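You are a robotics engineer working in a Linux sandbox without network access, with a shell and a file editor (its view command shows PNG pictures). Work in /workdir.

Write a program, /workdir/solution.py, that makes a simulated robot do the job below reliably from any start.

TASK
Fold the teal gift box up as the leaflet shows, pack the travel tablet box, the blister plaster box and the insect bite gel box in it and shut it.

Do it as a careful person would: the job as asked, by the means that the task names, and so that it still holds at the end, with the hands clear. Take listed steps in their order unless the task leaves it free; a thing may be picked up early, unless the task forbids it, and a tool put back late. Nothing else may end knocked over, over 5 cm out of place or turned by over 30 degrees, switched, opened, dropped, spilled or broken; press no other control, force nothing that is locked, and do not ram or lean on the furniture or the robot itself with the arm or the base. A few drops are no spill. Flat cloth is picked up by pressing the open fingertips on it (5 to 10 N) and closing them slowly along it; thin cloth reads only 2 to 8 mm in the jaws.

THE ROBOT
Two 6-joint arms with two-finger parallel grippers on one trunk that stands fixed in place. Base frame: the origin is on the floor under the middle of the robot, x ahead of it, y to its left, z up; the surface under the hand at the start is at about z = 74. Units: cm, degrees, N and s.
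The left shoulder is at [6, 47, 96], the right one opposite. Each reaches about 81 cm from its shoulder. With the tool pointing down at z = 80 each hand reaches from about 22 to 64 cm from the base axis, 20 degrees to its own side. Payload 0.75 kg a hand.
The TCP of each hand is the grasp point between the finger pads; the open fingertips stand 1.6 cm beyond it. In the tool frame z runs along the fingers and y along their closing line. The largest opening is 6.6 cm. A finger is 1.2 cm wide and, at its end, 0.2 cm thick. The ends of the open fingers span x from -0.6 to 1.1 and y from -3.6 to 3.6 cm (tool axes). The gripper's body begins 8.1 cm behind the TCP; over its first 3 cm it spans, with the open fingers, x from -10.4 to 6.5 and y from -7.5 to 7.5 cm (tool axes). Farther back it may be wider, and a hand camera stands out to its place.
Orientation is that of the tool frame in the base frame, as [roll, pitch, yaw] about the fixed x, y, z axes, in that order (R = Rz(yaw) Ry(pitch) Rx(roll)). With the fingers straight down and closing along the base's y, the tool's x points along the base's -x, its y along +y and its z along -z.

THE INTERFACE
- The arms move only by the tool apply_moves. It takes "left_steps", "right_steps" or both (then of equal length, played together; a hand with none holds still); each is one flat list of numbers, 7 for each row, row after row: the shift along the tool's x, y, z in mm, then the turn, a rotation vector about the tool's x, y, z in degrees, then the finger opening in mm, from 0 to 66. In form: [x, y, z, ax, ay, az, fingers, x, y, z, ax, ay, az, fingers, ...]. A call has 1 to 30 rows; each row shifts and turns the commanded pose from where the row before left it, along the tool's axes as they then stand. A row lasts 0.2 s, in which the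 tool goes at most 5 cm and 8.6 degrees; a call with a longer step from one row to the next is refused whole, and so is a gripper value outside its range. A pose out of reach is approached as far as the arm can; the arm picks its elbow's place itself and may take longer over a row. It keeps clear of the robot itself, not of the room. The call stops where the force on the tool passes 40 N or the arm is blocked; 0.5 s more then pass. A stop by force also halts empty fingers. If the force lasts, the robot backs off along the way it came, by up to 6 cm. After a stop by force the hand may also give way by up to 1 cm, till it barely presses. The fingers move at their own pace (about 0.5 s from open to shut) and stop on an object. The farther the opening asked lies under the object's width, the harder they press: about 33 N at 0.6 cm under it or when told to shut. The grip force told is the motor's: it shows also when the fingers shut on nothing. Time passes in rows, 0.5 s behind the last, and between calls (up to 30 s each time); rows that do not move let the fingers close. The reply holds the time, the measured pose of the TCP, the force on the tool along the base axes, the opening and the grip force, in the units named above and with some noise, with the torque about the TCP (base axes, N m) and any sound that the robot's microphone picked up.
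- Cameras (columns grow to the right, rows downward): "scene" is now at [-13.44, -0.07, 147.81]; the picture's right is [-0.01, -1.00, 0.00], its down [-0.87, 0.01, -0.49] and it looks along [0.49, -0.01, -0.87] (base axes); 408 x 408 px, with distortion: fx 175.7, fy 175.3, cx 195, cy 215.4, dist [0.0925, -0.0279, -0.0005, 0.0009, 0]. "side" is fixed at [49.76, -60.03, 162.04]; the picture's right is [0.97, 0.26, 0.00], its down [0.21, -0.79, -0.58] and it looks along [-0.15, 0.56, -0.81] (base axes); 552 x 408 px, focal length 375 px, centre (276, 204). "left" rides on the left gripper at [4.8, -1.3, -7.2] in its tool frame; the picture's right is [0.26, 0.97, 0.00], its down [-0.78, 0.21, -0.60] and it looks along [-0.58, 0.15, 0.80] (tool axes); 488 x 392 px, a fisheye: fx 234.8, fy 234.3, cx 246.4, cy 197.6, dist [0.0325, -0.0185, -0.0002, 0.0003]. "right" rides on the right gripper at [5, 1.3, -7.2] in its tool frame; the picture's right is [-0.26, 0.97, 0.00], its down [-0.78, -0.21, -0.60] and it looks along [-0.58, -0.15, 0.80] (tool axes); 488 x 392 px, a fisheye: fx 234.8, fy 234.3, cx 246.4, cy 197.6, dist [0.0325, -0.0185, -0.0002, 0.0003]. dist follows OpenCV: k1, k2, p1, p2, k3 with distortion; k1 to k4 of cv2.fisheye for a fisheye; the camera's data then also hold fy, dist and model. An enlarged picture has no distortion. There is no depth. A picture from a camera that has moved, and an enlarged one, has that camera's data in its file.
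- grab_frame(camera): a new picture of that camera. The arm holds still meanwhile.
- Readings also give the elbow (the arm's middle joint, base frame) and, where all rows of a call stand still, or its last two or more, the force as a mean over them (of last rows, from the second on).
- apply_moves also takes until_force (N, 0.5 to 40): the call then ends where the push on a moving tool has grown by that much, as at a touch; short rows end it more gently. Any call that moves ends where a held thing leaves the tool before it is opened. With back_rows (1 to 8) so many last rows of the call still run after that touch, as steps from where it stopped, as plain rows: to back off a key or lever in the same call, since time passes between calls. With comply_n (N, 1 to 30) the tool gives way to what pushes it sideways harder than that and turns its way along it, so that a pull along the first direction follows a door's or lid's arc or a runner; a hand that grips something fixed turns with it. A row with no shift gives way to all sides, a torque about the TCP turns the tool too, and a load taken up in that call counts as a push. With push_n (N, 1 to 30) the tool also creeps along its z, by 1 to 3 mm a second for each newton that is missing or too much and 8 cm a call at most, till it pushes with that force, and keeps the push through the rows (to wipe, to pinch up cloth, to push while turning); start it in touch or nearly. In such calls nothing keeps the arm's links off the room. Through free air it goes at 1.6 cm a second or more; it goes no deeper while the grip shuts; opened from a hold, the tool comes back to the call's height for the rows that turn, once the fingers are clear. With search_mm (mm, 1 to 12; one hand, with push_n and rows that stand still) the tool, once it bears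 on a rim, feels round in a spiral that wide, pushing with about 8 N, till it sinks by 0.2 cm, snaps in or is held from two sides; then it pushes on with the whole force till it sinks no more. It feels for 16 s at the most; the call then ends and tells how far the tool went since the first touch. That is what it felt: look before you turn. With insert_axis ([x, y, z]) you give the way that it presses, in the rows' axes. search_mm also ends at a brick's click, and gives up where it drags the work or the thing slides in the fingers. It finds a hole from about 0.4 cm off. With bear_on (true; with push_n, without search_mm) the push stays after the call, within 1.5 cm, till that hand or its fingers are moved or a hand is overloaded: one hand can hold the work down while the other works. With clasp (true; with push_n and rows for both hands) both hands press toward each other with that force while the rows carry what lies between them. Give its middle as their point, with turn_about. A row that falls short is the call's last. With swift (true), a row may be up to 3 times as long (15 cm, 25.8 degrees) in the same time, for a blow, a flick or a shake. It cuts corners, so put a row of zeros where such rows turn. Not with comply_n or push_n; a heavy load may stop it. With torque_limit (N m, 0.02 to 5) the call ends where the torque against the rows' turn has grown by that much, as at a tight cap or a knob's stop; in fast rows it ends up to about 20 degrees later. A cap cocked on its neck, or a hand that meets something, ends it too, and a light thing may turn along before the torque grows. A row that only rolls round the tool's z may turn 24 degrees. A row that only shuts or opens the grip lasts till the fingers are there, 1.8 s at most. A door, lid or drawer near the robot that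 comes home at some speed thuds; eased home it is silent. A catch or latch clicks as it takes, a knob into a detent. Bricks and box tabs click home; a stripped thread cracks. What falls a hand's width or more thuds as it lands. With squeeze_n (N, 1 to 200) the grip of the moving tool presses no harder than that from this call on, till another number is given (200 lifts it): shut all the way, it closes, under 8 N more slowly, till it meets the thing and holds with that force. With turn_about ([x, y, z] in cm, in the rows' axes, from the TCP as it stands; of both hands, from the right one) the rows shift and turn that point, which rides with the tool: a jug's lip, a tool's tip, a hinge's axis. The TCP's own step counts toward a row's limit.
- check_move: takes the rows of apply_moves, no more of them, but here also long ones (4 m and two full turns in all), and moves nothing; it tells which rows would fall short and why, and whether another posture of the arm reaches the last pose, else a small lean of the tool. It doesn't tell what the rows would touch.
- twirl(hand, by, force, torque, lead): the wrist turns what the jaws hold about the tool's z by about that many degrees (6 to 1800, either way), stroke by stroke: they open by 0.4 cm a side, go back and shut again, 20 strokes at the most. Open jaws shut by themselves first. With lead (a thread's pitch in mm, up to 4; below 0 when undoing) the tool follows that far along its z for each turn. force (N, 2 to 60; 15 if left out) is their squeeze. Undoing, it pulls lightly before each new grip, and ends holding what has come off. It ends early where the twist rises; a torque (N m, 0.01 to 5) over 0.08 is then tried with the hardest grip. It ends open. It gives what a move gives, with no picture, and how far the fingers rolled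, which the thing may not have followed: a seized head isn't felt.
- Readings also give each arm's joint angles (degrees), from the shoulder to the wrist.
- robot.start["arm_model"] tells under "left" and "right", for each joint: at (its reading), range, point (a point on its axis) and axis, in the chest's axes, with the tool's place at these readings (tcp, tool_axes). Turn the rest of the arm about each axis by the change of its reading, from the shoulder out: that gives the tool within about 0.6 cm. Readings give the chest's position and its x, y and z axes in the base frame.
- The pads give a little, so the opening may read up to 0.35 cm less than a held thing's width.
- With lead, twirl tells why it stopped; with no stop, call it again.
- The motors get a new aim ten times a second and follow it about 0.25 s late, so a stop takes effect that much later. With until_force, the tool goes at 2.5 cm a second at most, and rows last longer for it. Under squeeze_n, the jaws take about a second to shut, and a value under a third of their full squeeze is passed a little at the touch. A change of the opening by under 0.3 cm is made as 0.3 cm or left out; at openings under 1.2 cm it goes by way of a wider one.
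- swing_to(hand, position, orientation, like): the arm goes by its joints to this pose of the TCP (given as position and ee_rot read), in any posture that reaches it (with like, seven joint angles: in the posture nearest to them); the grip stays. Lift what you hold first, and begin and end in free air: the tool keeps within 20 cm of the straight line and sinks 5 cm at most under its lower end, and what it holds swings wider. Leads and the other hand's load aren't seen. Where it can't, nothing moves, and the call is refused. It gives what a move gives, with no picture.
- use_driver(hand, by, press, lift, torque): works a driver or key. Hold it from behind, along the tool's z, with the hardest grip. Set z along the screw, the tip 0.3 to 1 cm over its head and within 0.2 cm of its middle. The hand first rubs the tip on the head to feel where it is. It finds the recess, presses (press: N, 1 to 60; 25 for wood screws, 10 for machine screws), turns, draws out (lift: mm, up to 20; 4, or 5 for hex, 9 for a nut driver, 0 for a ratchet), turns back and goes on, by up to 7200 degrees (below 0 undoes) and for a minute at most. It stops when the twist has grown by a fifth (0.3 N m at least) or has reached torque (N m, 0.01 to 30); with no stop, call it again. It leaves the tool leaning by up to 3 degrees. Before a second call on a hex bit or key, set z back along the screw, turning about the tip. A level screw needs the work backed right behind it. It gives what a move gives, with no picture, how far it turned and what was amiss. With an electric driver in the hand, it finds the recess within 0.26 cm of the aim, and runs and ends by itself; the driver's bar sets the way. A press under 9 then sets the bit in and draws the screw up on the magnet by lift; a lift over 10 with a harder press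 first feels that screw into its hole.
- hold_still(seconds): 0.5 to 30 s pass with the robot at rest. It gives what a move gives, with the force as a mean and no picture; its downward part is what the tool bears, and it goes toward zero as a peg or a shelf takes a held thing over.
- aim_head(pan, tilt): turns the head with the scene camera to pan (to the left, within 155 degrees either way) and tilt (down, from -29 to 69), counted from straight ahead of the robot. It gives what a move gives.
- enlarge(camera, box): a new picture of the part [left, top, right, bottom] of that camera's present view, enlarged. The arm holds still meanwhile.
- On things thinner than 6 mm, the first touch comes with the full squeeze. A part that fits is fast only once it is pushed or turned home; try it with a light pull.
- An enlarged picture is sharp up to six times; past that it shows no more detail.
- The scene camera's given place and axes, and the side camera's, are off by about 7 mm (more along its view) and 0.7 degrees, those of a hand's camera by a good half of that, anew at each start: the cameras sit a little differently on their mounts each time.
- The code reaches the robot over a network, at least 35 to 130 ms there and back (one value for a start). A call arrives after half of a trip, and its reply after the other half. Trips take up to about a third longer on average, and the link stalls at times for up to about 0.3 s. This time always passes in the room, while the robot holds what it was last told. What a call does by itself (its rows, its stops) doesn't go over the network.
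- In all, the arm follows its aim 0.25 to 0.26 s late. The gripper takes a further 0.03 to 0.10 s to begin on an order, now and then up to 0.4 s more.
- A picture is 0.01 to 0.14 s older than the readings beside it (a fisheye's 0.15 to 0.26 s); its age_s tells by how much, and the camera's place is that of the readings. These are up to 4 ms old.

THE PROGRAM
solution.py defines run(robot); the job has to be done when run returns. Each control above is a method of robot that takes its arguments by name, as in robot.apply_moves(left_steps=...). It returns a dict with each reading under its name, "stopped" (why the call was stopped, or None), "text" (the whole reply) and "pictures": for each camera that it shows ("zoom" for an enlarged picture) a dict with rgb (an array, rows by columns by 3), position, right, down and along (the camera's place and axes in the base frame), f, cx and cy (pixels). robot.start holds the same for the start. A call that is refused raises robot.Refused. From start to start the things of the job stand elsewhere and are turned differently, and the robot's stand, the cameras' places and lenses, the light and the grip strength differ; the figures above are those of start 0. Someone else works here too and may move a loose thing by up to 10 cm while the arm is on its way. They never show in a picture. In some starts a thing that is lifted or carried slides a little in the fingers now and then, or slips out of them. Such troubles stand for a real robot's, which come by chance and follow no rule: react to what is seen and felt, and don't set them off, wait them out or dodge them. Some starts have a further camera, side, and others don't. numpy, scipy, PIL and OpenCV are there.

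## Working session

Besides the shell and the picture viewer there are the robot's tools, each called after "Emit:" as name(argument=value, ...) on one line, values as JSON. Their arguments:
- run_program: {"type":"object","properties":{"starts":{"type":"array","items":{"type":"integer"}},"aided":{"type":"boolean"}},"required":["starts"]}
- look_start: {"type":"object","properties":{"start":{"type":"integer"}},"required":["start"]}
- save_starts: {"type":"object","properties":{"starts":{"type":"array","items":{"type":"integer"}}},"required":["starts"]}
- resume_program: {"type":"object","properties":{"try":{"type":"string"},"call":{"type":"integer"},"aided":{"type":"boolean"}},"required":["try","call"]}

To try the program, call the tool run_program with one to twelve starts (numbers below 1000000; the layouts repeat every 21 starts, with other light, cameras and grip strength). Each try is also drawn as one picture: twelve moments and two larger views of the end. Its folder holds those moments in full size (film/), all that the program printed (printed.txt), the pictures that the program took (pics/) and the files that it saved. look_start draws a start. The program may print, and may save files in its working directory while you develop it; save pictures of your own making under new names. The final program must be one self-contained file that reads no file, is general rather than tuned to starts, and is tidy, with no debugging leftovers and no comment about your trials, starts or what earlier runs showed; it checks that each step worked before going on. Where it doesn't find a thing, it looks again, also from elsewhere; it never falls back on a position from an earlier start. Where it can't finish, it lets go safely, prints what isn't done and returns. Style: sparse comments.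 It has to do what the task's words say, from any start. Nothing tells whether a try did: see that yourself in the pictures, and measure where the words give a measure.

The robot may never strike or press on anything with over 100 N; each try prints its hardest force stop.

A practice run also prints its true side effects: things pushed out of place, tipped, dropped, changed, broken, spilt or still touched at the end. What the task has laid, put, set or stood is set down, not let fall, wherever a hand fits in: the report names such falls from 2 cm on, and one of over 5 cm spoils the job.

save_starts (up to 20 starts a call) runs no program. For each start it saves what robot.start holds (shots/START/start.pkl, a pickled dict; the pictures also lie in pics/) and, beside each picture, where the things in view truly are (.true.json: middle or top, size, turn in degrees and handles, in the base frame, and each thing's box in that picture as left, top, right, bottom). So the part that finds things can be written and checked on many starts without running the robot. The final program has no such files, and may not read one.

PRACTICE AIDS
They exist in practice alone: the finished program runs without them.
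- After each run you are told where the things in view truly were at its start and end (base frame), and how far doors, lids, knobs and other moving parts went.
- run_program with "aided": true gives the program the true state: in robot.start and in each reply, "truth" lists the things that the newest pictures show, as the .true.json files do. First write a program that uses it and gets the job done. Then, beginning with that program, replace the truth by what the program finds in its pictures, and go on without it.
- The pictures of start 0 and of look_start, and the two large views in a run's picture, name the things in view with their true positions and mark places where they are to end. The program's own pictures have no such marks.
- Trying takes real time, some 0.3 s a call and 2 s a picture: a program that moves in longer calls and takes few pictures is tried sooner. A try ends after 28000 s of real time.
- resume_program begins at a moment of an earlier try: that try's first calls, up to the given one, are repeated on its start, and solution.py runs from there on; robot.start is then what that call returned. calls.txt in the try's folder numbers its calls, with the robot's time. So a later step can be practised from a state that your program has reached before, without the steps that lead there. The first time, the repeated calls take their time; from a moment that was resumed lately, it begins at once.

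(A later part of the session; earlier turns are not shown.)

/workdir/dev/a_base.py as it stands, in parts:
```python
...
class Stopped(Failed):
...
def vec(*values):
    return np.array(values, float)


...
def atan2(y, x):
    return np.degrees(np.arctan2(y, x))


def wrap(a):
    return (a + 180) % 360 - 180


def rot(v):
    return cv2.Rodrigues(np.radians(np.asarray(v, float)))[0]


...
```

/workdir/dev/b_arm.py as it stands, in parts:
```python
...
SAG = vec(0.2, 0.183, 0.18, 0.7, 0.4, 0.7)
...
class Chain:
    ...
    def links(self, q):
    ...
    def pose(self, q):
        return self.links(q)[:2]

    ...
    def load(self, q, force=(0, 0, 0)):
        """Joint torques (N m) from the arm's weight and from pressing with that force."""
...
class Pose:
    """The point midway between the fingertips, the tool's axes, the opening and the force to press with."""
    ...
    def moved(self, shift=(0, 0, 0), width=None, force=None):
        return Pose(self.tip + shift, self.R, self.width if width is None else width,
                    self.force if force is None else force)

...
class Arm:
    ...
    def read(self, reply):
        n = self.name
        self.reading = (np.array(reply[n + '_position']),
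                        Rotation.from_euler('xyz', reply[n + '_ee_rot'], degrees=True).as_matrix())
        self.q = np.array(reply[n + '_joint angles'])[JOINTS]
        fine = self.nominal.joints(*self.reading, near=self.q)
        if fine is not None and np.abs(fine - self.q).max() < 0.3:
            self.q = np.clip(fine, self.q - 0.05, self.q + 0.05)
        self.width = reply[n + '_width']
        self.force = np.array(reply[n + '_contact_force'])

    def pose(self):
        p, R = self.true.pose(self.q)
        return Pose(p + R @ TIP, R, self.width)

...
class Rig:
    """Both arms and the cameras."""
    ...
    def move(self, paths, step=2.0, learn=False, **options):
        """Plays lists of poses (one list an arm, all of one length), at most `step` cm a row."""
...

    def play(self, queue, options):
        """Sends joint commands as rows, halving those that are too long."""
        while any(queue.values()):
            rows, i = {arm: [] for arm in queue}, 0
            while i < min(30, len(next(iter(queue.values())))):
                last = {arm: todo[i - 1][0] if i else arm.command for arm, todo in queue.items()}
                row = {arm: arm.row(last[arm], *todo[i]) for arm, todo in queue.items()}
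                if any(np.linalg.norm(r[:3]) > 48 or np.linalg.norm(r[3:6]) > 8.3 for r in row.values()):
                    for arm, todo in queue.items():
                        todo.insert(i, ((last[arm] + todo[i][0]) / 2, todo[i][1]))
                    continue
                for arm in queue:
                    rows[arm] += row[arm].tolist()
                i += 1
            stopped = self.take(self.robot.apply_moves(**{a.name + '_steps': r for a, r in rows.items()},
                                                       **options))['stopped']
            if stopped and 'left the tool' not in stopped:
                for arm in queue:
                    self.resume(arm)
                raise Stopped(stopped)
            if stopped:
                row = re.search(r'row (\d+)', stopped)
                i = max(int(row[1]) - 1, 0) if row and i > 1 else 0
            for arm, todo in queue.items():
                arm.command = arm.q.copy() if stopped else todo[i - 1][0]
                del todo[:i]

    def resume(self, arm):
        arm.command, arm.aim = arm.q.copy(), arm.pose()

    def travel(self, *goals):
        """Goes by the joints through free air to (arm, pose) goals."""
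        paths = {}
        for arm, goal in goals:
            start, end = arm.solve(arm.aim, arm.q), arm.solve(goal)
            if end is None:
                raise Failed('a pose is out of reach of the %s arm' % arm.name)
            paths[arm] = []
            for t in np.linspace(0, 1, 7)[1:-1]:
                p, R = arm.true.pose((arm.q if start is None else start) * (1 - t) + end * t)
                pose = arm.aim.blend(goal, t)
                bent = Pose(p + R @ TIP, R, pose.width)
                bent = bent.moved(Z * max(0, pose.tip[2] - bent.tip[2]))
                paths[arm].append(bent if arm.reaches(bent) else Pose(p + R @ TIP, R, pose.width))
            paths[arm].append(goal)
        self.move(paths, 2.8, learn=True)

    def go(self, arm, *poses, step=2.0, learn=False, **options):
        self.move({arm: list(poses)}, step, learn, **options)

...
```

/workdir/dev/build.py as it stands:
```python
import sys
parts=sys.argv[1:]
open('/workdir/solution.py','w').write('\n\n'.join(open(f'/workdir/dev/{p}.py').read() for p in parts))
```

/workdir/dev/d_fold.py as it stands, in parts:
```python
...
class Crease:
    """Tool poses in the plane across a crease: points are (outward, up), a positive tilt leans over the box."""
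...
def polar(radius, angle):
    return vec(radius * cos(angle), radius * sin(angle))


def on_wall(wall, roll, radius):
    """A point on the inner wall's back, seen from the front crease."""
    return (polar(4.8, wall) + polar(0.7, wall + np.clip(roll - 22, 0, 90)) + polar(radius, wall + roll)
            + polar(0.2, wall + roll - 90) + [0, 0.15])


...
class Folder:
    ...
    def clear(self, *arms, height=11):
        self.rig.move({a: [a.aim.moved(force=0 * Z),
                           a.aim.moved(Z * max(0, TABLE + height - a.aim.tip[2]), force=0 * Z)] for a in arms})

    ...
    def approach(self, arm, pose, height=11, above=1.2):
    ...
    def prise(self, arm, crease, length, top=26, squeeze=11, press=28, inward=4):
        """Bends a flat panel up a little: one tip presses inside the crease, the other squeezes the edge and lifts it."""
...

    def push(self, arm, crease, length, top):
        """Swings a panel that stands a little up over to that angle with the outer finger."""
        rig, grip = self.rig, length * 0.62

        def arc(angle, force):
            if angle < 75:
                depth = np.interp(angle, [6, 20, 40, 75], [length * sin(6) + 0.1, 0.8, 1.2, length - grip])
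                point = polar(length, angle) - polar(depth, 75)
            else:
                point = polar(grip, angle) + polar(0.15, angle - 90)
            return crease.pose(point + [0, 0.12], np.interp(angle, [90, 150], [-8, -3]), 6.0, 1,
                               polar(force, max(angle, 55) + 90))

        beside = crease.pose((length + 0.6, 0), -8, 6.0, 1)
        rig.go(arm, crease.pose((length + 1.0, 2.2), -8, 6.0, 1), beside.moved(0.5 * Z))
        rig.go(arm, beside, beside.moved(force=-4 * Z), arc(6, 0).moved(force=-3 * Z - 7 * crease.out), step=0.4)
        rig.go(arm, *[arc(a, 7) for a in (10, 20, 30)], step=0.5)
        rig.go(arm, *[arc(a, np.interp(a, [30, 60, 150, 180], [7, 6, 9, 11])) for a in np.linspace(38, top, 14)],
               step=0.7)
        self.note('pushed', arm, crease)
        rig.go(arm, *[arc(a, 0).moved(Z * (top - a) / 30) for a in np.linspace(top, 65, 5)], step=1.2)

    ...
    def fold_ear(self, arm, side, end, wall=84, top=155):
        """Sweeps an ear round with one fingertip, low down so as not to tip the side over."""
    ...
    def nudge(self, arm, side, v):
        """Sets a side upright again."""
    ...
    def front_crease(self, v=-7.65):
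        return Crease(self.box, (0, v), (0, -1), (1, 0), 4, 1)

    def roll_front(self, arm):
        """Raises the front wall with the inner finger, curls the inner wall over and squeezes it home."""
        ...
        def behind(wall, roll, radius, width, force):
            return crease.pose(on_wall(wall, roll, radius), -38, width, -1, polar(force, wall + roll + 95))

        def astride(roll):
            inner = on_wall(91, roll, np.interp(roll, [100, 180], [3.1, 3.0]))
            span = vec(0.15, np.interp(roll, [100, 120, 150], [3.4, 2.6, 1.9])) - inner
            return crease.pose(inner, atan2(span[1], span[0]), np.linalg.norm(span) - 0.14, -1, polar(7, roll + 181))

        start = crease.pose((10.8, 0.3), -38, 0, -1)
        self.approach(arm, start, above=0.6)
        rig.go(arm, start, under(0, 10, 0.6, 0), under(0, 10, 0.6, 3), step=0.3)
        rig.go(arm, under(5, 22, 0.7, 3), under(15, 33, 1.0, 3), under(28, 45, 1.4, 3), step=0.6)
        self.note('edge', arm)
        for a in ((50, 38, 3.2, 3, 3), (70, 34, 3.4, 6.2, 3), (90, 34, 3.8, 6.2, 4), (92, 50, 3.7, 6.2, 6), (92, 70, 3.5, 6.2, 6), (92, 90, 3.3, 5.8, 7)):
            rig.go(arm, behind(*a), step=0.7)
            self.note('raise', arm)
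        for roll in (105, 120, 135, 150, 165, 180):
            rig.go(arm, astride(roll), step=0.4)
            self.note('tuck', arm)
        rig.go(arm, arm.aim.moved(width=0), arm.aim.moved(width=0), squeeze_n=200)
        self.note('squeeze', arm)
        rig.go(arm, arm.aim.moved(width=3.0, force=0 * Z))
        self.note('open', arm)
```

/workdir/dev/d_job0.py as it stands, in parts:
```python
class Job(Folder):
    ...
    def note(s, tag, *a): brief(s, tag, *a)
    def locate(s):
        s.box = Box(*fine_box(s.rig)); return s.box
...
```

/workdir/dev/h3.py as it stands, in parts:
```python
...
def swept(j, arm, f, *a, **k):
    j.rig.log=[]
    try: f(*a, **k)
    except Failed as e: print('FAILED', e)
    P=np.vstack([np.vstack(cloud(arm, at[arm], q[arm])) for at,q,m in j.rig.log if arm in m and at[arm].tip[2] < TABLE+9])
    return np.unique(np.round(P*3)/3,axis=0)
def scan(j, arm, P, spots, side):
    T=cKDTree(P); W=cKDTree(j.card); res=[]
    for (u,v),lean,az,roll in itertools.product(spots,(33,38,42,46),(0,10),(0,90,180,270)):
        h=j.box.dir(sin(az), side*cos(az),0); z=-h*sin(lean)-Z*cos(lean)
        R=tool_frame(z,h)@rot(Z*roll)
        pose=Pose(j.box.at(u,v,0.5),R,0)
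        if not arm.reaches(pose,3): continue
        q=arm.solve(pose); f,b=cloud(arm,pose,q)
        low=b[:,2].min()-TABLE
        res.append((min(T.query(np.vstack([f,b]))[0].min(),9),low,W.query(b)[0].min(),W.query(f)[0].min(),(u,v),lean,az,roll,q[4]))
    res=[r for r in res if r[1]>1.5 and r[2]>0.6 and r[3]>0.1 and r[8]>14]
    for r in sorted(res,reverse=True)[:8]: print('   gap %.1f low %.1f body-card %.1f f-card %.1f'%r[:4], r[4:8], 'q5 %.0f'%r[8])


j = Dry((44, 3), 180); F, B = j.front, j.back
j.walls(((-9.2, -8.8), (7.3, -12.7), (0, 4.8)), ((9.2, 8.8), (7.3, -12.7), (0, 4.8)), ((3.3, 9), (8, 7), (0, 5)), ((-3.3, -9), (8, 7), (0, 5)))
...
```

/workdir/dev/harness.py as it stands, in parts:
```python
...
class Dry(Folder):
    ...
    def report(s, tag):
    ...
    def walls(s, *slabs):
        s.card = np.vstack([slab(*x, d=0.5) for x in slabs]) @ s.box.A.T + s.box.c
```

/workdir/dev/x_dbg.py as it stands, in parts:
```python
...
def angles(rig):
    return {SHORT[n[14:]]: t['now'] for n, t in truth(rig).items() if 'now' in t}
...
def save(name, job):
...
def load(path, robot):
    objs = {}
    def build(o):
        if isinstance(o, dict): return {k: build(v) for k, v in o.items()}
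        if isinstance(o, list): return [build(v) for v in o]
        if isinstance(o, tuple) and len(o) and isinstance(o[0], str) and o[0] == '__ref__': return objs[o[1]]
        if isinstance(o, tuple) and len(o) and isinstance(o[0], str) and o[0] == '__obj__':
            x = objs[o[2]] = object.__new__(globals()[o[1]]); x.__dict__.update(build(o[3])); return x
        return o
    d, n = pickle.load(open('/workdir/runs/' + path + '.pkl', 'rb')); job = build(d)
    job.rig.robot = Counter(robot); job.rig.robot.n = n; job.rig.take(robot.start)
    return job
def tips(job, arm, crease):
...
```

```bash
cd /workdir && python3 - <<'E'
s=open('dev/b_arm.py').read()
s=s.replace('''        self.force = np.array(reply[n + '_contact_force'])
''','''        self.force, self.torque = np.array(reply[n + '_contact_force']), np.array(reply[n + '_torque'])

    def felt_command(self):
        """The joint command that the force reading implies."""
        p, _, axes, points = self.nominal.links(self.q)
        felt = 0.01 * np.cross(axes, p - points) @ self.force + axes @ self.torque
        return self.q - SAG * (self.nominal.load(self.q) + felt)
''')
i=s.index("    def play(self"); j=s.index("    def travel(self")
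s=s[:i]+'''    def play(self, queue, options):
        """Sends joint commands as rows, halving those that are too long."""
        while any(queue.values()):
            rows, i = {arm: [] for arm in queue}, 0
            while i < min(30, len(next(iter(queue.values())))):
                last = {arm: todo[i - 1][0] if i else arm.command for arm, todo in queue.items()}
                row = {arm: arm.row(last[arm], *todo[i]) for arm, todo in queue.items()}
                if any(np.linalg.norm(r[:3]) > 48 or np.linalg.norm(r[3:6]) > 8.3 for r in row.values()):
                    for arm, todo in queue.items():
                        todo.insert(i, ((last[arm] + todo[i][0]) / 2, todo[i][1]))
                    continue
                for arm in queue:
                    rows[arm] += row[arm].tolist()
                i += 1
            stopped = self.take(self.robot.apply_moves(**{a.name + '_steps': r for a, r in rows.items()},
                                                       **options))['stopped']
            if stopped:
                self.recover(queue, stopped, i)
                continue
            for arm, todo in queue.items():
                arm.command = todo[i - 1][0]
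                del todo[:i]

    def recover(self, queue, reason, sent):
        """A stop relaxes both arms: the idle one presses again, and a slip in the jaws does not end the move."""
        idle = {a: [(a.command, a.aim.width)] * 2 for a in self.arms.values() if a not in queue and a.aim.force.any()}
        for arm in self.arms.values():
            arm.command = arm.felt_command()
        self.play(idle, {})
        if 'left the tool' not in reason:
            for arm in queue:
                arm.aim = arm.pose()
            raise Stopped(reason)
        row = re.search(r'row (\\d+)', reason)
        for todo in queue.values():
            del todo[:min(int(row[1]) - 1 if row else sent, len(todo) - 1)]

'''+s[j:]
open('dev/b_arm.py','w').write(s)
s=open('dev/d_fold.py').read()
s=s.replace("-1, polar(7, roll + 181))","-1, (0, -6))")
open('dev/d_fold.py','w').write(s)
s=open('dev/x_dbg.py').read()
s=s.replace("job.rig.take(robot.start)\n","job.rig.take(robot.start)\n")
open('dev/x_dbg.py','w').write(s)
E
cat > dev/e2.py <<'E'
def run(robot):
    job = load('034_start7/front', robot); rig = job.rig; F, B = job.front, job.back
    print('felt', [a.felt_command() - a.command for a in (F, B)])
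    take = rig.take
    def spy(r):
        take(r)
        if r.get('stopped'): print(r['stopped'])
        return r
    rig.take = spy
    try: job.roll_front(F)
    except Stopped as e: print(e)
    del rig.take
    job.clear(F); job.note('rest'); job.locate(); save('rolled', job); print(angles(rig))
    print('felt', [a.felt_command() - a.command for a in (F, B)], B.force)
E
python3 dev/build.py a_base b_arm c_see x_dbg d_fold d_job0 e2
```

```text
(no output)
```

Emit:
resume_program(try="034_start7", call=176, aided=true)

```text
start 7: the program ran to its end; ended at 414 s after 23 calls; force stops 0; side effects: travel box is still touched; picture: runs/038_start7/film.png
truly, at the start (base frame, cm): teal gift box middle [47.1, -2.2, 74.1], turned 172.0 degrees; travel tablet box middle [47.0, 28.6, 74.9], turned 33.0 degrees; teal gift box inside top [47.1, -2.4, 74.3], turned 172.0 degrees; blister plaster box middle [63.7, 27.2, 74.8], turned 64.0 degrees; insect bite gel box middle [69.9, -42.5, 75.0], turned 100.0 degrees; teal gift box right lid wing middle [34.4, -20.5, 74.1], turned to 0.0 degrees (shut 90.0, open 0.0); teal gift box lid middle [44.4, -21.6, 74.1], turned to -0.0 degrees (shut 90.0, open 0.0); teal gift box right back ear middle [34.8, -10.6, 74.1], turned to 0.0 degrees (shut 90.0, open 0.0); teal gift box back wall middle [45.7, -12.2, 74.1], turned to -0.0 degrees (shut 90.0, open 0.0); teal gift box lid flap middle [43.1, -30.6, 74.1], turned to 0.0 degrees (shut 90.0, open 0.0); teal gift box left lid wing middle [54.2, -23.4, 74.1], turned to 0.0 degrees (shut 90.0, open 0.0); teal gift box right side middle [36.2, -0.6, 74.1], turned to -0.0 degrees (shut 90.0, open 0.0); teal gift box left back ear middle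 [56.7, -13.7, 74.1], turned to 0.0 degrees (shut 90.0, open 0.0); teal gift box right front ear middle [37.7, 9.5, 74.1], turned to -0.0 degrees (shut 90.0, open 0.0); teal gift box left side middle [58.1, -3.8, 74.1], turned to 0.0 degrees (shut 90.0, open 0.0); teal gift box wall top middle [49.0, 10.5, 74.1], turned to -0.0 degrees (shut 90.0, open 0.0)
truly, at the end (base frame, cm): teal gift box middle [43.0, 2.4, 74.1], turned 176.0 degrees; travel tablet box middle [47.0, 28.6, 74.9], turned 33.0 degrees; teal gift box inside top [43.0, 2.3, 74.3], turned 176.0 degrees; blister plaster box middle [63.7, 27.2, 74.8], turned 64.0 degrees; insect bite gel box middle [69.9, -42.5, 75.0], turned 100.0 degrees; teal gift box back wall middle [42.3, -7.6, 74.2], turned to 0.0 degrees (shut 90.0, open 0.0); teal gift box inner wall middle [43.6, 11.2, 79.8], turned to 69.0 degrees (shut 90.0, open 0.0); teal gift box right back ear middle [36.4, -5.0, 76.7], turned to 76.9 degrees (shut 90.0, open 0.0); teal gift box wall top middle [43.8, 13.1, 78.3], turned to 27.3 degrees (shut 90.0, open 0.0); teal gift box left side middle [51.8, 1.8, 76.6], turned to 85.4 degrees (shut 90.0, open 0.0); teal gift box right side middle [34.3, 3.1, 76.6], turned to 87.7 degrees (shut 90.0, open 0.0); teal gift box front wall middle [43.7, 11.6, 76.0], turned to 51.4 degrees (shut 90.0, open 0.0); teal gift box right front ear middle [37.7, 10.4, 76.7], turned to 85.5 degrees (shut 90.0, open 0.0); teal gift box left front ear middle [49.5, 9.6, 76.8], turned to 83.7 degrees (shut 90.0, open 0.0); teal gift box lid middle [41.6, -17.1, 74.2], turned to -0.0 degrees (shut 90.0, open 0.0); teal gift box left lid wing middle [51.6, -18.2, 74.2], turned to 0.0 degrees (shut 90.0, open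 0.0)
truly, parts that move: teal gift box right lid wing turns from 90 (shut) to 0 (open) degrees: 0 at the start, 0 to 0 on the way, 0 at the end; teal gift box lid turns from 90 (shut) to 0 (open) degrees: -0 at the start, -0 to -0 on the way, -0 at the end; teal gift box right back ear turns from 90 (shut) to 0 (open) degrees: 0 at the start, 0 to 76.9 on the way, 76.9 at the end; teal gift box back wall turns from 90 (shut) to 0 (open) degrees: -0 at the start, -0 to -0 on the way, 0 at the end; teal gift box lid flap turns from 90 (shut) to 0 (open) degrees: 0 at the start, 0 to 0 on the way, 0 at the end; teal gift box left lid wing turns from 90 (shut) to 0 (open) degrees: 0 at the start, 0 to 0 on the way, 0 at the end; teal gift box right side turns from 90 (shut) to 0 (open) degrees: -0 at the start, -0 to 90.1 on the way, 87.7 at the end; teal gift box left back ear turns from 90 (shut) to 0 (open) degrees: 0 at the start, 0 to 0 on the way, 0 at the end
felt [array([ 0.11,  0.2 ,  0.99, -0.22, -0.01,  0.63]), array([ 0.02, -1.  , -0.14,  0.27, -0.62,  0.41])]
edge     FW=19 IW=23 RS=89 WT=30 box[-0.0 0.0 -0.4] F=[-1  5 -7] e=[ 0.1  -0.43 -0.09]
raise    FW=41 IW=21 LS=82 RS=86 WT=28 lfe=77 rfe=81 box[-0.0 0.0 -0.4] F=[ 1  2 -8] e=[ 0.09 -0.34 -0.18]
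raise    FW=63 IW=17 LS=79 RS=84 WT=24 lfe=82 rfe=85 box[-0.0 0.0 -0.4] F=[-8  9  4] e=[ 0.24 -0.33 -0.27]
raise    FW=87 IW=15 WT=21 lfe=89 rfe=89 box[-0.0 0.0 -0.4] F=[-9  9  4] e=[ 0.22 -0.39 -0.41]
raise    FW=91 IW=20 WT=29 lfe=96 rfe=99 box[-0.0 0.0 -0.4] F=[-9  9  8] e=[ 0.22 -0.3  -0.2 ]
raise    IW=41 WT=32 lfe=96 rfe=102 box[-0.0 0.0 -0.4] F=[-9  9 10] e=[ 0.25 -0.25 -0.12]
raise    IW=62 LS=81 WT=35 lfe=95 rfe=98 box[-0.0 0.0 -0.4] F=[-7  7 10] e=[ 0.24 -0.33 -0.11]
tuck     FW=90 IW=79 LS=83 lfe=93 rfe=92 box[-0.0 0.0 -0.4] F=[-10   9   6] e=[ 0.27 -0.23 -0.13]
tuck     FW=91 IW=88 WT=34 box[-0.0 0.0 -0.4] F=[-9  7  8] e=[ 0.21 -0.02  0.19]
tuck     FW=89 IW=98 LS=84 lfe=90 rfe=90 box[-0.0 0.0 -0.4] F=[-12  12  12] e=[0.17 0.01 0.42]
tuck     IW=107 LS=85 RS=85 WT=36 box[-0.0 0.0 -0.4] F=[-9  8 15] e=[0.17 0.07 0.57]
tuck     IW=115 LS=87 RS=87 WT=44 box[-0.0 0.0 -0.4] F=[-11   9  10] e=[0.17 0.11 0.38]
tuck     FW=90 IW=122 LS=88 RS=88 WT=53 box[-0.0 0.0 -0.4] F=[-9  8  6] e=[0.15 0.14 0.21]
squeeze  WT=58 box[-0.0 0.0 -0.4] F=[0 1 7] e=[0.13 0.06 0.17]
open     FW=89 IW=113 WT=46 box[-0.0 0.0 -0.4] F=[-1 -1  4] e=[ 0.28  0.09 -0.09]
rest     FW=51 IW=69 LS=85 WT=27 lfe=84 rfe=86 box[-0.1 0.0 -0.6]
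CHECKPOINT rolled call 199
{'BW': 0.0, 'IW': 69.0, 'rbe': 76.9, 'WT': 27.3, 'LS': 85.4, 'RS': 87.7, 'FW': 51.4, 'rfe': 85.5, 'lfe': 83.7, 'LID': -0.0, 'lw': 0.0}
felt [array([ 0.14,  0.12,  0.2 , -0.21, -0.28,  0.49]), array([ 0.  , -1.13, -0.33,  0.06, -0.54,  0.64])] [-5.1 -6.3 19.4]
```

```bash
cd /workdir && python3 - <<'E'
s=open('dev/b_arm.py').read()
i=s.index("        self.force, self.torque = np.array"); j=s.index("    def pose(self):\n        p, R = self.true.pose(self.q)")
s=s[:i]+"        self.force = np.array(reply[n + '_contact_force'])\n\n"+s[j:]
s=s.replace("arm.command = arm.felt_command()","arm.command = arm.q - SAG * arm.nominal.load(arm.q) + (arm.trim[1] + arm.trim[-1]) / 2")
open('dev/b_arm.py','w').write(s)
s=open('dev/d_fold.py').read()
s=s.replace("((50, 38, 3.2, 3, 3), (70, 34, 3.4, 6.2, 3), (90, 34, 3.8, 6.2, 4), (92, 50, 3.7, 6.2, 6), (92, 70, 3.5, 6.2, 6), (92, 90, 3.3, 5.8, 7))","((50, 38, 2.9, 3, 3), (70, 32, 2.4, 6.2, 3), (90, 28, 2.1, 6.2, 4), (92, 50, 2.0, 6.2, 8), (92, 70, 2.0, 6.2, 10), (92, 90, 2.1, 5.6, 11))")
s=s.replace("np.interp(roll, [100, 180], [3.1, 3.0])","np.interp(roll, [100, 150], [2.2, 3.0])")
s=s.replace("np.interp(roll, [100, 120, 150], [3.4, 2.6, 1.9])","np.interp(roll, [100, 120, 150], [3.4, 2.8, 1.9])")
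s=s.replace("-1, (0, -6))","-1, (0, -9))")
s=s.replace('''        self.note('squeeze', arm)
''','''        self.note('squeeze', arm)
        rig.go(arm, arm.aim.moved(-0.4 * Z, force=-24 * Z), step=0.4)
        self.note('down', arm)
''')
open('dev/d_fold.py','w').write(s)
E
cat > dev/e2.py <<'E'
def run(robot):
    job = load('031_start7/ears', robot); rig = job.rig; F, B = job.front, job.back
    for side in (-1, 1):
        job.fold_ear(F, side, -1, 78, 182); job.note('rest')
    for side in (-1, 1):
        job.nudge(F, side, -3); job.note('rest')
    for _ in range(3):
        job.locate(); ok = job.prise(F, job.front_crease(-12.45), 5.2, top=40, squeeze=13, inward=8); job.note('rest')
        if ok: break
    job.clear(F); job.locate()
    save('front', job); print(angles(rig))
    try: job.roll_front(F)
    except Stopped as e: print(e)
    job.clear(F); job.note('rest'); job.locate(); save('rolled', job); print(angles(rig))
E
python3 dev/build.py a_base b_arm c_see x_dbg d_fold d_job0 e2
```

```text
(no output)
```

Emit:
resume_program(try="031_start7", call=146, aided=true)

```text
start 7: the program ran to its end; ended at 426 s after 58 calls; force stops 0; side effects: travel box is still touched; picture: runs/039_start7/film.png
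truly, at the start (base frame, cm): teal gift box middle [47.1, -2.2, 74.1], turned 172.0 degrees; travel tablet box middle [47.0, 28.6, 74.9], turned 33.0 degrees; teal gift box inside top [47.1, -2.4, 74.3], turned 172.0 degrees; blister plaster box middle [63.7, 27.2, 74.8], turned 64.0 degrees; insect bite gel box middle [69.9, -42.5, 75.0], turned 100.0 degrees; teal gift box right lid wing middle [34.4, -20.5, 74.1], turned to 0.0 degrees (shut 90.0, open 0.0); teal gift box lid middle [44.4, -21.6, 74.1], turned to -0.0 degrees (shut 90.0, open 0.0); teal gift box right back ear middle [34.8, -10.6, 74.1], turned to 0.0 degrees (shut 90.0, open 0.0); teal gift box back wall middle [45.7, -12.2, 74.1], turned to -0.0 degrees (shut 90.0, open 0.0); teal gift box lid flap middle [43.1, -30.6, 74.1], turned to 0.0 degrees (shut 90.0, open 0.0); teal gift box left lid wing middle [54.2, -23.4, 74.1], turned to 0.0 degrees (shut 90.0, open 0.0); teal gift box right side middle [36.2, -0.6, 74.1], turned to -0.0 degrees (shut 90.0, open 0.0); teal gift box left back ear middle [56.7, -13.7, 74.1], turned to 0.0 degrees (shut 90.0, open 0.0); teal gift box right front ear middle [37.7, 9.5, 74.1], turned to -0.0 degrees (shut 90.0, open 0.0); teal gift box left side middle [58.1, -3.8, 74.1], turned to 0.0 degrees (shut 90.0, open 0.0); teal gift box wall top middle [49.0, 10.5, 74.1], turned to -0.0 degrees (shut 90.0, open 0.0)
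truly, at the end (base frame, cm): teal gift box middle [43.1, 2.5, 74.1], turned 175.0 degrees; travel tablet box middle [47.0, 28.6, 74.9], turned 33.0 degrees; teal gift box inside top [43.1, 2.3, 74.3], turned 175.0 degrees; blister plaster box middle [63.7, 27.2, 74.8], turned 64.0 degrees; insect bite gel box middle [69.9, -42.5, 75.0], turned 100.0 degrees; teal gift box back wall middle [42.2, -7.6, 74.2], turned to 0.0 degrees (shut 90.0, open 0.0); teal gift box inner wall middle [43.8, 11.0, 80.0], turned to 34.3 degrees (shut 90.0, open 0.0); teal gift box left back ear middle [48.6, -6.0, 76.7], turned to 75.9 degrees (shut 90.0, open 0.0); teal gift box right back ear middle [36.4, -5.0, 76.5], turned to 76.9 degrees (shut 90.0, open 0.0); teal gift box wall top middle [44.0, 13.0, 78.2], turned to 56.3 degrees (shut 90.0, open 0.0); teal gift box left side middle [51.9, 1.7, 76.6], turned to 85.8 degrees (shut 90.0, open 0.0); teal gift box right side middle [34.5, 3.2, 76.6], turned to 90.1 degrees (shut 90.0, open 0.0); teal gift box front wall middle [43.8, 11.6, 76.0], turned to 51.5 degrees (shut 90.0, open 0.0); teal gift box left front ear middle [49.6, 9.3, 76.8], turned to 88.8 degrees (shut 90.0, open 0.0); teal gift box right front ear middle [38.0, 10.3, 76.5], turned to 89.4 degrees (shut 90.0, open 0.0); teal gift box lid middle [41.4, -17.1, 74.2], turned to -0.0 degrees (shut 90.0, open 0.0)
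truly, parts that move: teal gift box right lid wing turns from 90 (shut) to 0 (open) degrees: 0 at the start, 0 to 0 on the way, 0 at the end; teal gift box lid turns from 90 (shut) to 0 (open) degrees: -0 at the start, -0 to -0 on the way, -0 at the end; teal gift box right back ear turns from 90 (shut) to 0 (open) degrees: 0 at the start, 0 to 77 on the way, 76.9 at the end; teal gift box back wall turns from 90 (shut) to 0 (open) degrees: -0 at the start, -0 to -0 on the way, 0 at the end; teal gift box lid flap turns from 90 (shut) to 0 (open) degrees: 0 at the start, 0 to 0 on the way, 0 at the end; teal gift box left lid wing turns from 90 (shut) to 0 (open) degrees: 0 at the start, 0 to 0 on the way, 0 at the end; teal gift box right side turns from 90 (shut) to 0 (open) degrees: -0 at the start, -0 to 92 on the way, 90.1 at the end; teal gift box left back ear turns from 90 (shut) to 0 (open) degrees: 0 at the start, 0 to 76 on the way, 75.9 at the end
ear      LS=67 lfe=165 rfe=79 box[0.0 -0.0 0.1] F=[-19  13   3] e=[-0.03 -0.05  0.13]
rest     lfe=93 box[0.0 -0.0 0.1]
ear      RS=72 lfe=89 rfe=171 box[0.0 -0.0 0.1] F=[11 -9 -5] e=[-0.32 -0.13  0.05]
rest     rfe=93 box[0.0 -0.0 0.1]
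nudge    LS=92 box[0.1 -0.1 0.7] (-4.17,3.06)(0.44,3.74) w=4.52 g=3 F=[ 20 -13  -7]
rest     LS=86 box[0.1 -0.1 0.7]
nudge    RS=92 box[0.1 -0.1 0.8] (-4.74,3.00)(-0.12,3.66) w=4.52 g=3 F=[-16  11   5]
rest     RS=90 box[0.1 -0.1 0.7]
touch     box[0.0 -0.0 0.1] (-1.22,0.41)(5.44,0.01) w=6.53 g=3 F=[-11  14  10]
press     box[0.0 0.0 0.0] (-1.22,0.29)(5.42,-0.01) w=6.5 g=1 F=[-5  9 22]
prised   IW=25 WT=12 box[0.0 0.0 0.0] (-0.22,0.25)(4.38,2.89) w=5.16 g=11 F=[-7 16 22]
rest     IW=7 WT=0 box[-0.0 0.0 -0.0]
CHECKPOINT front call 183
{'BW': 0.0, 'lbe': 76.0, 'rbe': 76.9, 'LS': 85.8, 'RS': 90.1, 'IW': 6.7, 'WT': 0.4, 'FW': -0.0, 'lfe': 88.8, 'rfe': 92.6, 'LID': -0.0}
edge     FW=23 IW=33 WT=19 box[-0.0 0.0 -0.2] F=[ 0  5 -1] e=[-0.13 -0.26  0.05]
raise    FW=43 IW=30 WT=18 box[-0.0 0.0 -0.2] F=[ 1  4 -7] e=[-0.19 -0.26  0.1 ]
raise    FW=65 IW=24 WT=14 box[-0.0 0.0 -0.2] F=[-11   8   6] e=[-0.08 -0.14  0.1 ]
raise    FW=86 IW=23 WT=13 box[-0.0 0.0 -0.2] F=[-9  8  6] e=[-0.14 -0.02  0.06]
raise    FW=91 IW=30 WT=20 lfe=92 box[-0.0 0.0 -0.2] F=[-9 11  9] e=[-0.11 -0.08  0.11]
raise    IW=33 WT=39 box[-0.0 0.0 -0.2] F=[-4  5  8] e=[-0.12 -0.06  0.06]
raise    IW=33 WT=59 lfe=94 box[-0.0 0.0 -0.2] F=[-5  4 10] e=[-0.07 -0.28  0.01]
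tuck     IW=27 LS=88 WT=82 box[-0.0 -0.0 -0.2] F=[-10   9   6] e=[-0.04 -0.28 -0.11]
tuck     FW=89 LS=90 WT=94 lfe=92 box[-0.0 -0.0 -0.2] F=[-10   8   6] e=[ 0.1  -0.08  0.  ]
tuck     IW=34 LS=90 WT=97 lfe=91 rfe=91 box[-0.0 -0.0 -0.2] F=[-12  10   8] e=[ 0.05 -0.03  0.19]
tuck     IW=47 box[-0.0 -0.0 -0.2] F=[-11  10   8] e=[-0.06  0.03  0.37]
tuck     IW=61 lfe=90 rfe=90 box[-0.0 -0.0 -0.2] F=[-10  10   7] e=[-0.05  0.1   0.23]
tuck     IW=62 box[-0.0 -0.0 -0.2] F=[-7  7  9] e=[-0.02  0.43  0.31]
squeeze  IW=63 box[-0.0 -0.0 -0.2] F=[-7  7  7] e=[-0.03  0.42  0.31]
down     IW=63 box[-0.0 -0.0 -0.2] F=[-5  4 23] e=[-0.05  0.42  0.71]
open     IW=61 box[-0.0 -0.0 -0.3] F=[-4  0  3] e=[ 0.23  0.26 -0.01]
rest     FW=52 IW=34 LS=86 WT=56 lfe=89 box[-0.0 -0.1 -0.3]
CHECKPOINT rolled call 204
{'BW': 0.0, 'IW': 34.3, 'lbe': 75.9, 'rbe': 76.9, 'WT': 56.3, 'LS': 85.8, 'RS': 90.1, 'FW': 51.5, 'lfe': 88.8, 'rfe': 89.4, 'LID': -0.0}
```

```bash
cd /workdir && python3 - <<'E'
s=open('dev/d_fold.py').read()
i=s.index("        def astride(roll):"); j=s.index("        start = crease.pose((10.8")
s=s[:i]+'''        def astride(roll):
            inner = on_wall(91, roll, np.interp(roll, [100, 150], [2.2, 3.8]))
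            span = vec(0.15, np.interp(roll, [100, 120, 150], [3.4, 2.7, 1.85])) - inner
            return crease.pose(inner, atan2(span[1], span[0]), np.linalg.norm(span) - 0.14, -1, (0, -7))

        def pinch(tilt, width, force):
            return crease.pose((0.15, 1.75), tilt, width, 1, (0, -force)).moved(width=0)

'''+s[j:]
i=s.index("        for roll in (105,")
s=s[:i]+'''        rig.go(arm, *[astride(roll) for roll in (105, 120, 135, 150)], step=0.4)
        self.note('tuck', arm, crease)
        for tilt, width in ((2, 2.0), (-3, 1.4), (-8, 1.0)):
            rig.go(arm, pinch(tilt, width, 2), step=0.4, squeeze_n=200)
            self.note('lift', arm, crease)
        for tilt, force in ((0, 10), (7, 22)):
            rig.go(arm, pinch(tilt, 1.0, force), step=0.4)
            self.note('seat', arm, crease)
        rig.go(arm, arm.aim.moved(width=3.0, force=0 * Z))
        self.note('open', arm)
'''
i=s.index("        for a in ((50, 38"); j=s.index("        rig.go(arm, *[astride")
s=s[:i]+'''        rig.go(arm, behind(50, 38, 2.9, 3, 3), behind(70, 32, 2.4, 6.2, 3), behind(90, 28, 2.1, 6.2, 4),
               behind(92, 50, 2.0, 6.2, 8), behind(92, 70, 2.0, 6.2, 10), behind(92, 90, 2.1, 5.6, 11), step=0.7)
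        self.note('raised', arm)
'''+s[j:]
open('dev/d_fold.py','w').write(s)
E
cat > dev/e2.py <<'E'
def run(robot):
    job = load('039_start7/front', robot); rig = job.rig; F, B = job.front, job.back
    try: job.roll_front(F)
    except Stopped as e: print(e)
    job.clear(F); job.note('rest'); job.locate(); save('rolled', job); print(angles(rig))
E
python3 dev/build.py a_base b_arm c_see x_dbg d_fold d_job0 e2
```

```text
(no output)
```

Emit:
resume_program(try="039_start7", call=183, aided=true)

```text
start 7: the program ran to its end; ended at 427 s after 15 calls; force stops 0; side effects: travel box is still touched; picture: runs/040_start7/film.png
truly, at the start (base frame, cm): teal gift box middle [47.1, -2.2, 74.1], turned 172.0 degrees; travel tablet box middle [47.0, 28.6, 74.9], turned 33.0 degrees; teal gift box inside top [47.1, -2.4, 74.3], turned 172.0 degrees; blister plaster box middle [63.7, 27.2, 74.8], turned 64.0 degrees; insect bite gel box middle [69.9, -42.5, 75.0], turned 100.0 degrees; teal gift box right lid wing middle [34.4, -20.5, 74.1], turned to 0.0 degrees (shut 90.0, open 0.0); teal gift box lid middle [44.4, -21.6, 74.1], turned to -0.0 degrees (shut 90.0, open 0.0); teal gift box right back ear middle [34.8, -10.6, 74.1], turned to 0.0 degrees (shut 90.0, open 0.0); teal gift box back wall middle [45.7, -12.2, 74.1], turned to -0.0 degrees (shut 90.0, open 0.0); teal gift box lid flap middle [43.1, -30.6, 74.1], turned to 0.0 degrees (shut 90.0, open 0.0); teal gift box left lid wing middle [54.2, -23.4, 74.1], turned to 0.0 degrees (shut 90.0, open 0.0); teal gift box right side middle [36.2, -0.6, 74.1], turned to -0.0 degrees (shut 90.0, open 0.0); teal gift box left back ear middle [56.7, -13.7, 74.1], turned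 to 0.0 degrees (shut 90.0, open 0.0); teal gift box right front ear middle [37.7, 9.5, 74.1], turned to -0.0 degrees (shut 90.0, open 0.0); teal gift box left side middle [58.1, -3.8, 74.1], turned to 0.0 degrees (shut 90.0, open 0.0); teal gift box wall top middle [49.0, 10.5, 74.1], turned to -0.0 degrees (shut 90.0, open 0.0)
truly, at the end (base frame, cm): teal gift box middle [43.1, 2.4, 74.1], turned 175.0 degrees; travel tablet box middle [47.0, 28.6, 74.9], turned 33.0 degrees; teal gift box inside top [43.1, 2.2, 74.3], turned 175.0 degrees; blister plaster box middle [63.7, 27.2, 74.8], turned 64.0 degrees; insect bite gel box middle [69.9, -42.5, 75.0], turned 100.0 degrees; teal gift box back wall middle [42.2, -7.7, 74.2], turned to 0.1 degrees (shut 90.0, open 0.0); teal gift box left back ear middle [48.5, -6.1, 76.6], turned to 75.9 degrees (shut 90.0, open 0.0); teal gift box right back ear middle [36.4, -5.0, 76.5], turned to 76.9 degrees (shut 90.0, open 0.0); teal gift box wall top middle [43.8, 9.7, 79.0], turned to 81.7 degrees (shut 90.0, open 0.0); teal gift box left side middle [51.8, 1.6, 76.6], turned to 88.9 degrees (shut 90.0, open 0.0); teal gift box inner wall middle [43.7, 9.3, 76.7], turned to 97.4 degrees (shut 90.0, open 0.0); teal gift box front wall middle [43.8, 10.0, 76.6], turned to 89.5 degrees (shut 90.0, open 0.0); teal gift box right side middle [34.5, 3.1, 76.6], turned to 90.0 degrees (shut 90.0, open 0.0); teal gift box left front ear middle [49.5, 9.2, 76.6], turned to 89.6 degrees (shut 90.0, open 0.0); teal gift box right front ear middle [38.1, 10.2, 76.6], turned to 89.6 degrees (shut 90.0, open 0.0); teal gift box lid middle [41.4, -17.2, 74.2], turned to -0.1 degrees (shut 90.0, open 0.0)
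truly, parts that move: teal gift box right lid wing turns from 90 (shut) to 0 (open) degrees: 0 at the start, 0 to 0 on the way, 0 at the end; teal gift box lid turns from 90 (shut) to 0 (open) degrees: -0 at the start, -0.1 to -0 on the way, -0.1 at the end; teal gift box right back ear turns from 90 (shut) to 0 (open) degrees: 0 at the start, 0 to 77 on the way, 76.9 at the end; teal gift box back wall turns from 90 (shut) to 0 (open) degrees: -0 at the start, -0 to 0.1 on the way, 0.1 at the end; teal gift box lid flap turns from 90 (shut) to 0 (open) degrees: 0 at the start, 0 to 0 on the way, 0 at the end; teal gift box left lid wing turns from 90 (shut) to 0 (open) degrees: 0 at the start, 0 to 0 on the way, 0 at the end; teal gift box right side turns from 90 (shut) to 0 (open) degrees: -0 at the start, -0 to 92 on the way, 90 at the end; teal gift box left back ear turns from 90 (shut) to 0 (open) degrees: 0 at the start, 0 to 76 on the way, 75.9 at the end
edge     FW=22 IW=33 WT=21 box[-0.1 0.0 -0.3] F=[ 0  5 -1] e=[-0.11 -0.26  0.09]
raised   FW=90 IW=34 WT=60 lfe=93 box[-0.1 0.0 -0.3] F=[-6  4  9] e=[-0.08 -0.27 -0.03]
tuck     FW=88 IW=55 LS=90 WT=97 lfe=90 rfe=90 box[-0.1 0.0 -0.4] (-2.66,1.70)(0.32,1.85) w=2.84 g=0 F=[-11  10   6]
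lift     IW=66 WT=94 box[-0.1 0.1 -0.3] (-1.99,1.76)(0.18,1.83) w=2.03 g=26 F=[ 13 -14  -4]
lift     IW=99 LS=89 WT=73 box[-0.1 0.1 -0.3] (-1.26,1.89)(0.13,1.82) w=1.25 g=31 F=[ 10 -11  -1]
lift     IW=109 WT=71 box[-0.1 0.1 -0.3] (-0.97,1.95)(0.12,1.80) w=0.96 g=32 F=[ 13 -14  -3]
seat     IW=100 WT=80 box[-0.1 0.1 -0.3] (-0.81,1.80)(0.17,1.79) w=0.84 g=31 F=[-10  11   8] heard: click, click
seat     FW=90 IW=100 WT=81 box[-0.1 0.1 -0.3] (-0.82,1.68)(0.21,1.80) w=0.9 g=31 F=[-8 10 17]
open     FW=90 IW=97 WT=82 box[-0.1 0.0 -0.3] F=[-9  9 -1] e=[ 0.09 -0.16 -0.72]
rest      box[-0.1 0.0 -0.3]
CHECKPOINT rolled call 198
{'BW': 0.1, 'lbe': 75.9, 'rbe': 76.9, 'WT': 81.7, 'LS': 88.9, 'IW': 97.4, 'FW': 89.5, 'RS': 90.0, 'lfe': 89.6, 'rfe': 89.6, 'LID': -0.1}
```

```bash
cd /workdir
python3 - <<'E'
s=open('/workdir/dev/d_fold.py').read()
s=s.replace('''    def push(self, arm, crease, length, top):''','''    def push(self, arm, crease, length, top, force=14, width=6.0):''')
s=s.replace("np.interp(angle, [90, 150], [-8, -3]), 6.0, 1,","np.interp(angle, [90, 150], [-8, -3]), width, 1,")
s=s.replace("-8, 6.0, 1)","-8, width, 1)")
s=s.replace("np.interp(a, [30, 60, 150, 180], [7, 6, 9, 11])","np.interp(a, [30, 60, 140, 175], [7, 6, 9, force])")
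s+='''
    def wing_crease(self, side, v, lean):
        return Crease(self.box, (8.2 * side, v), (side, 0), (0, 1), lean, -1)

    def flap_crease(self, u=0):
        return Crease(self.box, (u, 26.77), (0, 1), (1, 0), 0, 1)

    def grip_front(self, arm):
        pose = self.front_crease().pose((-0.35, 2.6), 0, 4.0, 0)
        self.approach(arm, pose, above=0.3)
        self.rig.go(arm, pose, pose.moved(width=0), pose.moved(width=0), pose.moved(width=0, force=-10 * Z), step=0.5)

    def carry(self, arm, goal):
        """Slides the box by the wall in the jaws."""
        start, turn = arm.aim, rot(Z * wrap(goal.yaw - self.box.yaw))
        self.rig.go(arm, start.moved(force=0 * Z), Pose(goal.c + turn @ (start.tip - self.box.c), turn @ start.R, 0), step=1.2)
        self.box = goal
'''
open('/workdir/dev/d_fold.py','w').write(s)
E
cat > dev/h5.py <<'E'
exec(open('/workdir/dev/h3.py').read().split("j = Dry(")[0])
j = Dry((43, 13), 180); F, B = j.front, j.back
j.walls(((-8.8, -8.5), (-7.3, 7.3), (0, 4.9)), ((8.8, 8.5), (-7.3, 7.3), (0, 4.9)), ((3.0, 8.7), (8.7, 7.2), (0, 4.7)), ((-3.0, -8.7), (8.7, 7.2), (0, 4.7)), ((-8.7, 8.7), (-7.8, -6.8), (0, 5.2)))
P=[]
for s,lean in ((-1,27),(1,16)):
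    cr=j.wing_crease(s,22,lean); j.approach(B, cr.pose((5,0),-8,6,1)); P.append(swept(j,B,j.push,B,cr,4.1,185,14,4)); j.report('wing')
print('wings'); scan(j,F,np.vstack(P),[(0,13.5),(0,15),(0,17),(-2,15)],-1)
for u in (0,3):
  cr=j.flap_crease(u); j.approach(B, cr.pose((5,0),-8,6,1)); Q=swept(j,B,j.push,B,cr,3.9,185,14,3); j.report('flap')
  print('flap',u); scan(j,F,Q,[(0,13.5),(0,15),(0,17),(-2,15)],-1)
E
sed -i 's/(33,38,42,46)/(25,30,34,38,42,46)/; s/\[:8\]/[:5]/' dev/h3.py; python3 dev/h5.py
```

```text
wing           20s | r q2<64 q4[30,35] q5[45,68] q6[101,110] | hands 99.0 low 4.2 body-card 12.9 finger-card 12.9
wing           19s | r q2<39 q4[8,17] q5[21,36] q6[121,136] | hands 99.0 low 7.0 body-card 11.0 finger-card 12.8
wings
   gap 6.9 low 1.8 body-card 0.7 f-card 0.2 ((0, 13.5), 46, 0, 270) q5 36
   gap 6.9 low 1.8 body-card 0.8 f-card 0.2 ((0, 13.5), 46, 0, 90) q5 34
   gap 6.6 low 1.8 body-card 0.7 f-card 0.1 ((0, 13.5), 46, 10, 270) q5 26
   gap 6.5 low 1.8 body-card 1.1 f-card 0.2 ((0, 13.5), 46, 10, 90) q5 25
   gap 6.1 low 2.7 body-card 1.2 f-card 0.2 ((0, 13.5), 42, 0, 270) q5 35
flap           21s | r q2<49 q4[3,9] q5[45,59] q6[30,42] | hands 99.0 low 8.1 body-card 9.0 finger-card 10.4
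flap 0
   gap 4.3 low 1.8 body-card 0.8 f-card 0.2 ((0, 13.5), 46, 0, 90) q5 34
   gap 4.3 low 1.8 body-card 0.7 f-card 0.2 ((0, 13.5), 46, 0, 270) q5 36
   gap 3.9 low 1.8 body-card 0.7 f-card 0.1 ((0, 13.5), 46, 10, 270) q5 26
   gap 3.9 low 1.8 body-card 1.1 f-card 0.2 ((0, 13.5), 46, 10, 90) q5 25
   gap 3.4 low 2.7 body-card 1.2 f-card 0.2 ((0, 13.5), 42, 0, 270) q5 35
flap           18s | r q2<45 q4[3,10] q5[41,55] q6[31,45] | hands 99.0 low 8.1 body-card 9.0 finger-card 10.4
flap 3
   gap 4.3 low 1.8 body-card 0.8 f-card 0.2 ((0, 13.5), 46, 0, 90) q5 34
   gap 4.3 low 1.8 body-card 0.7 f-card 0.2 ((0, 13.5), 46, 0, 270) q5 36
   gap 3.9 low 1.8 body-card 0.7 f-card 0.1 ((0, 13.5), 46, 10, 270) q5 26
   gap 3.8 low 1.8 body-card 1.1 f-card 0.2 ((0, 13.5), 46, 10, 90) q5 25
   gap 3.4 low 2.7 body-card 1.2 f-card 0.2 ((0, 13.5), 42, 0, 270) q5 35
```

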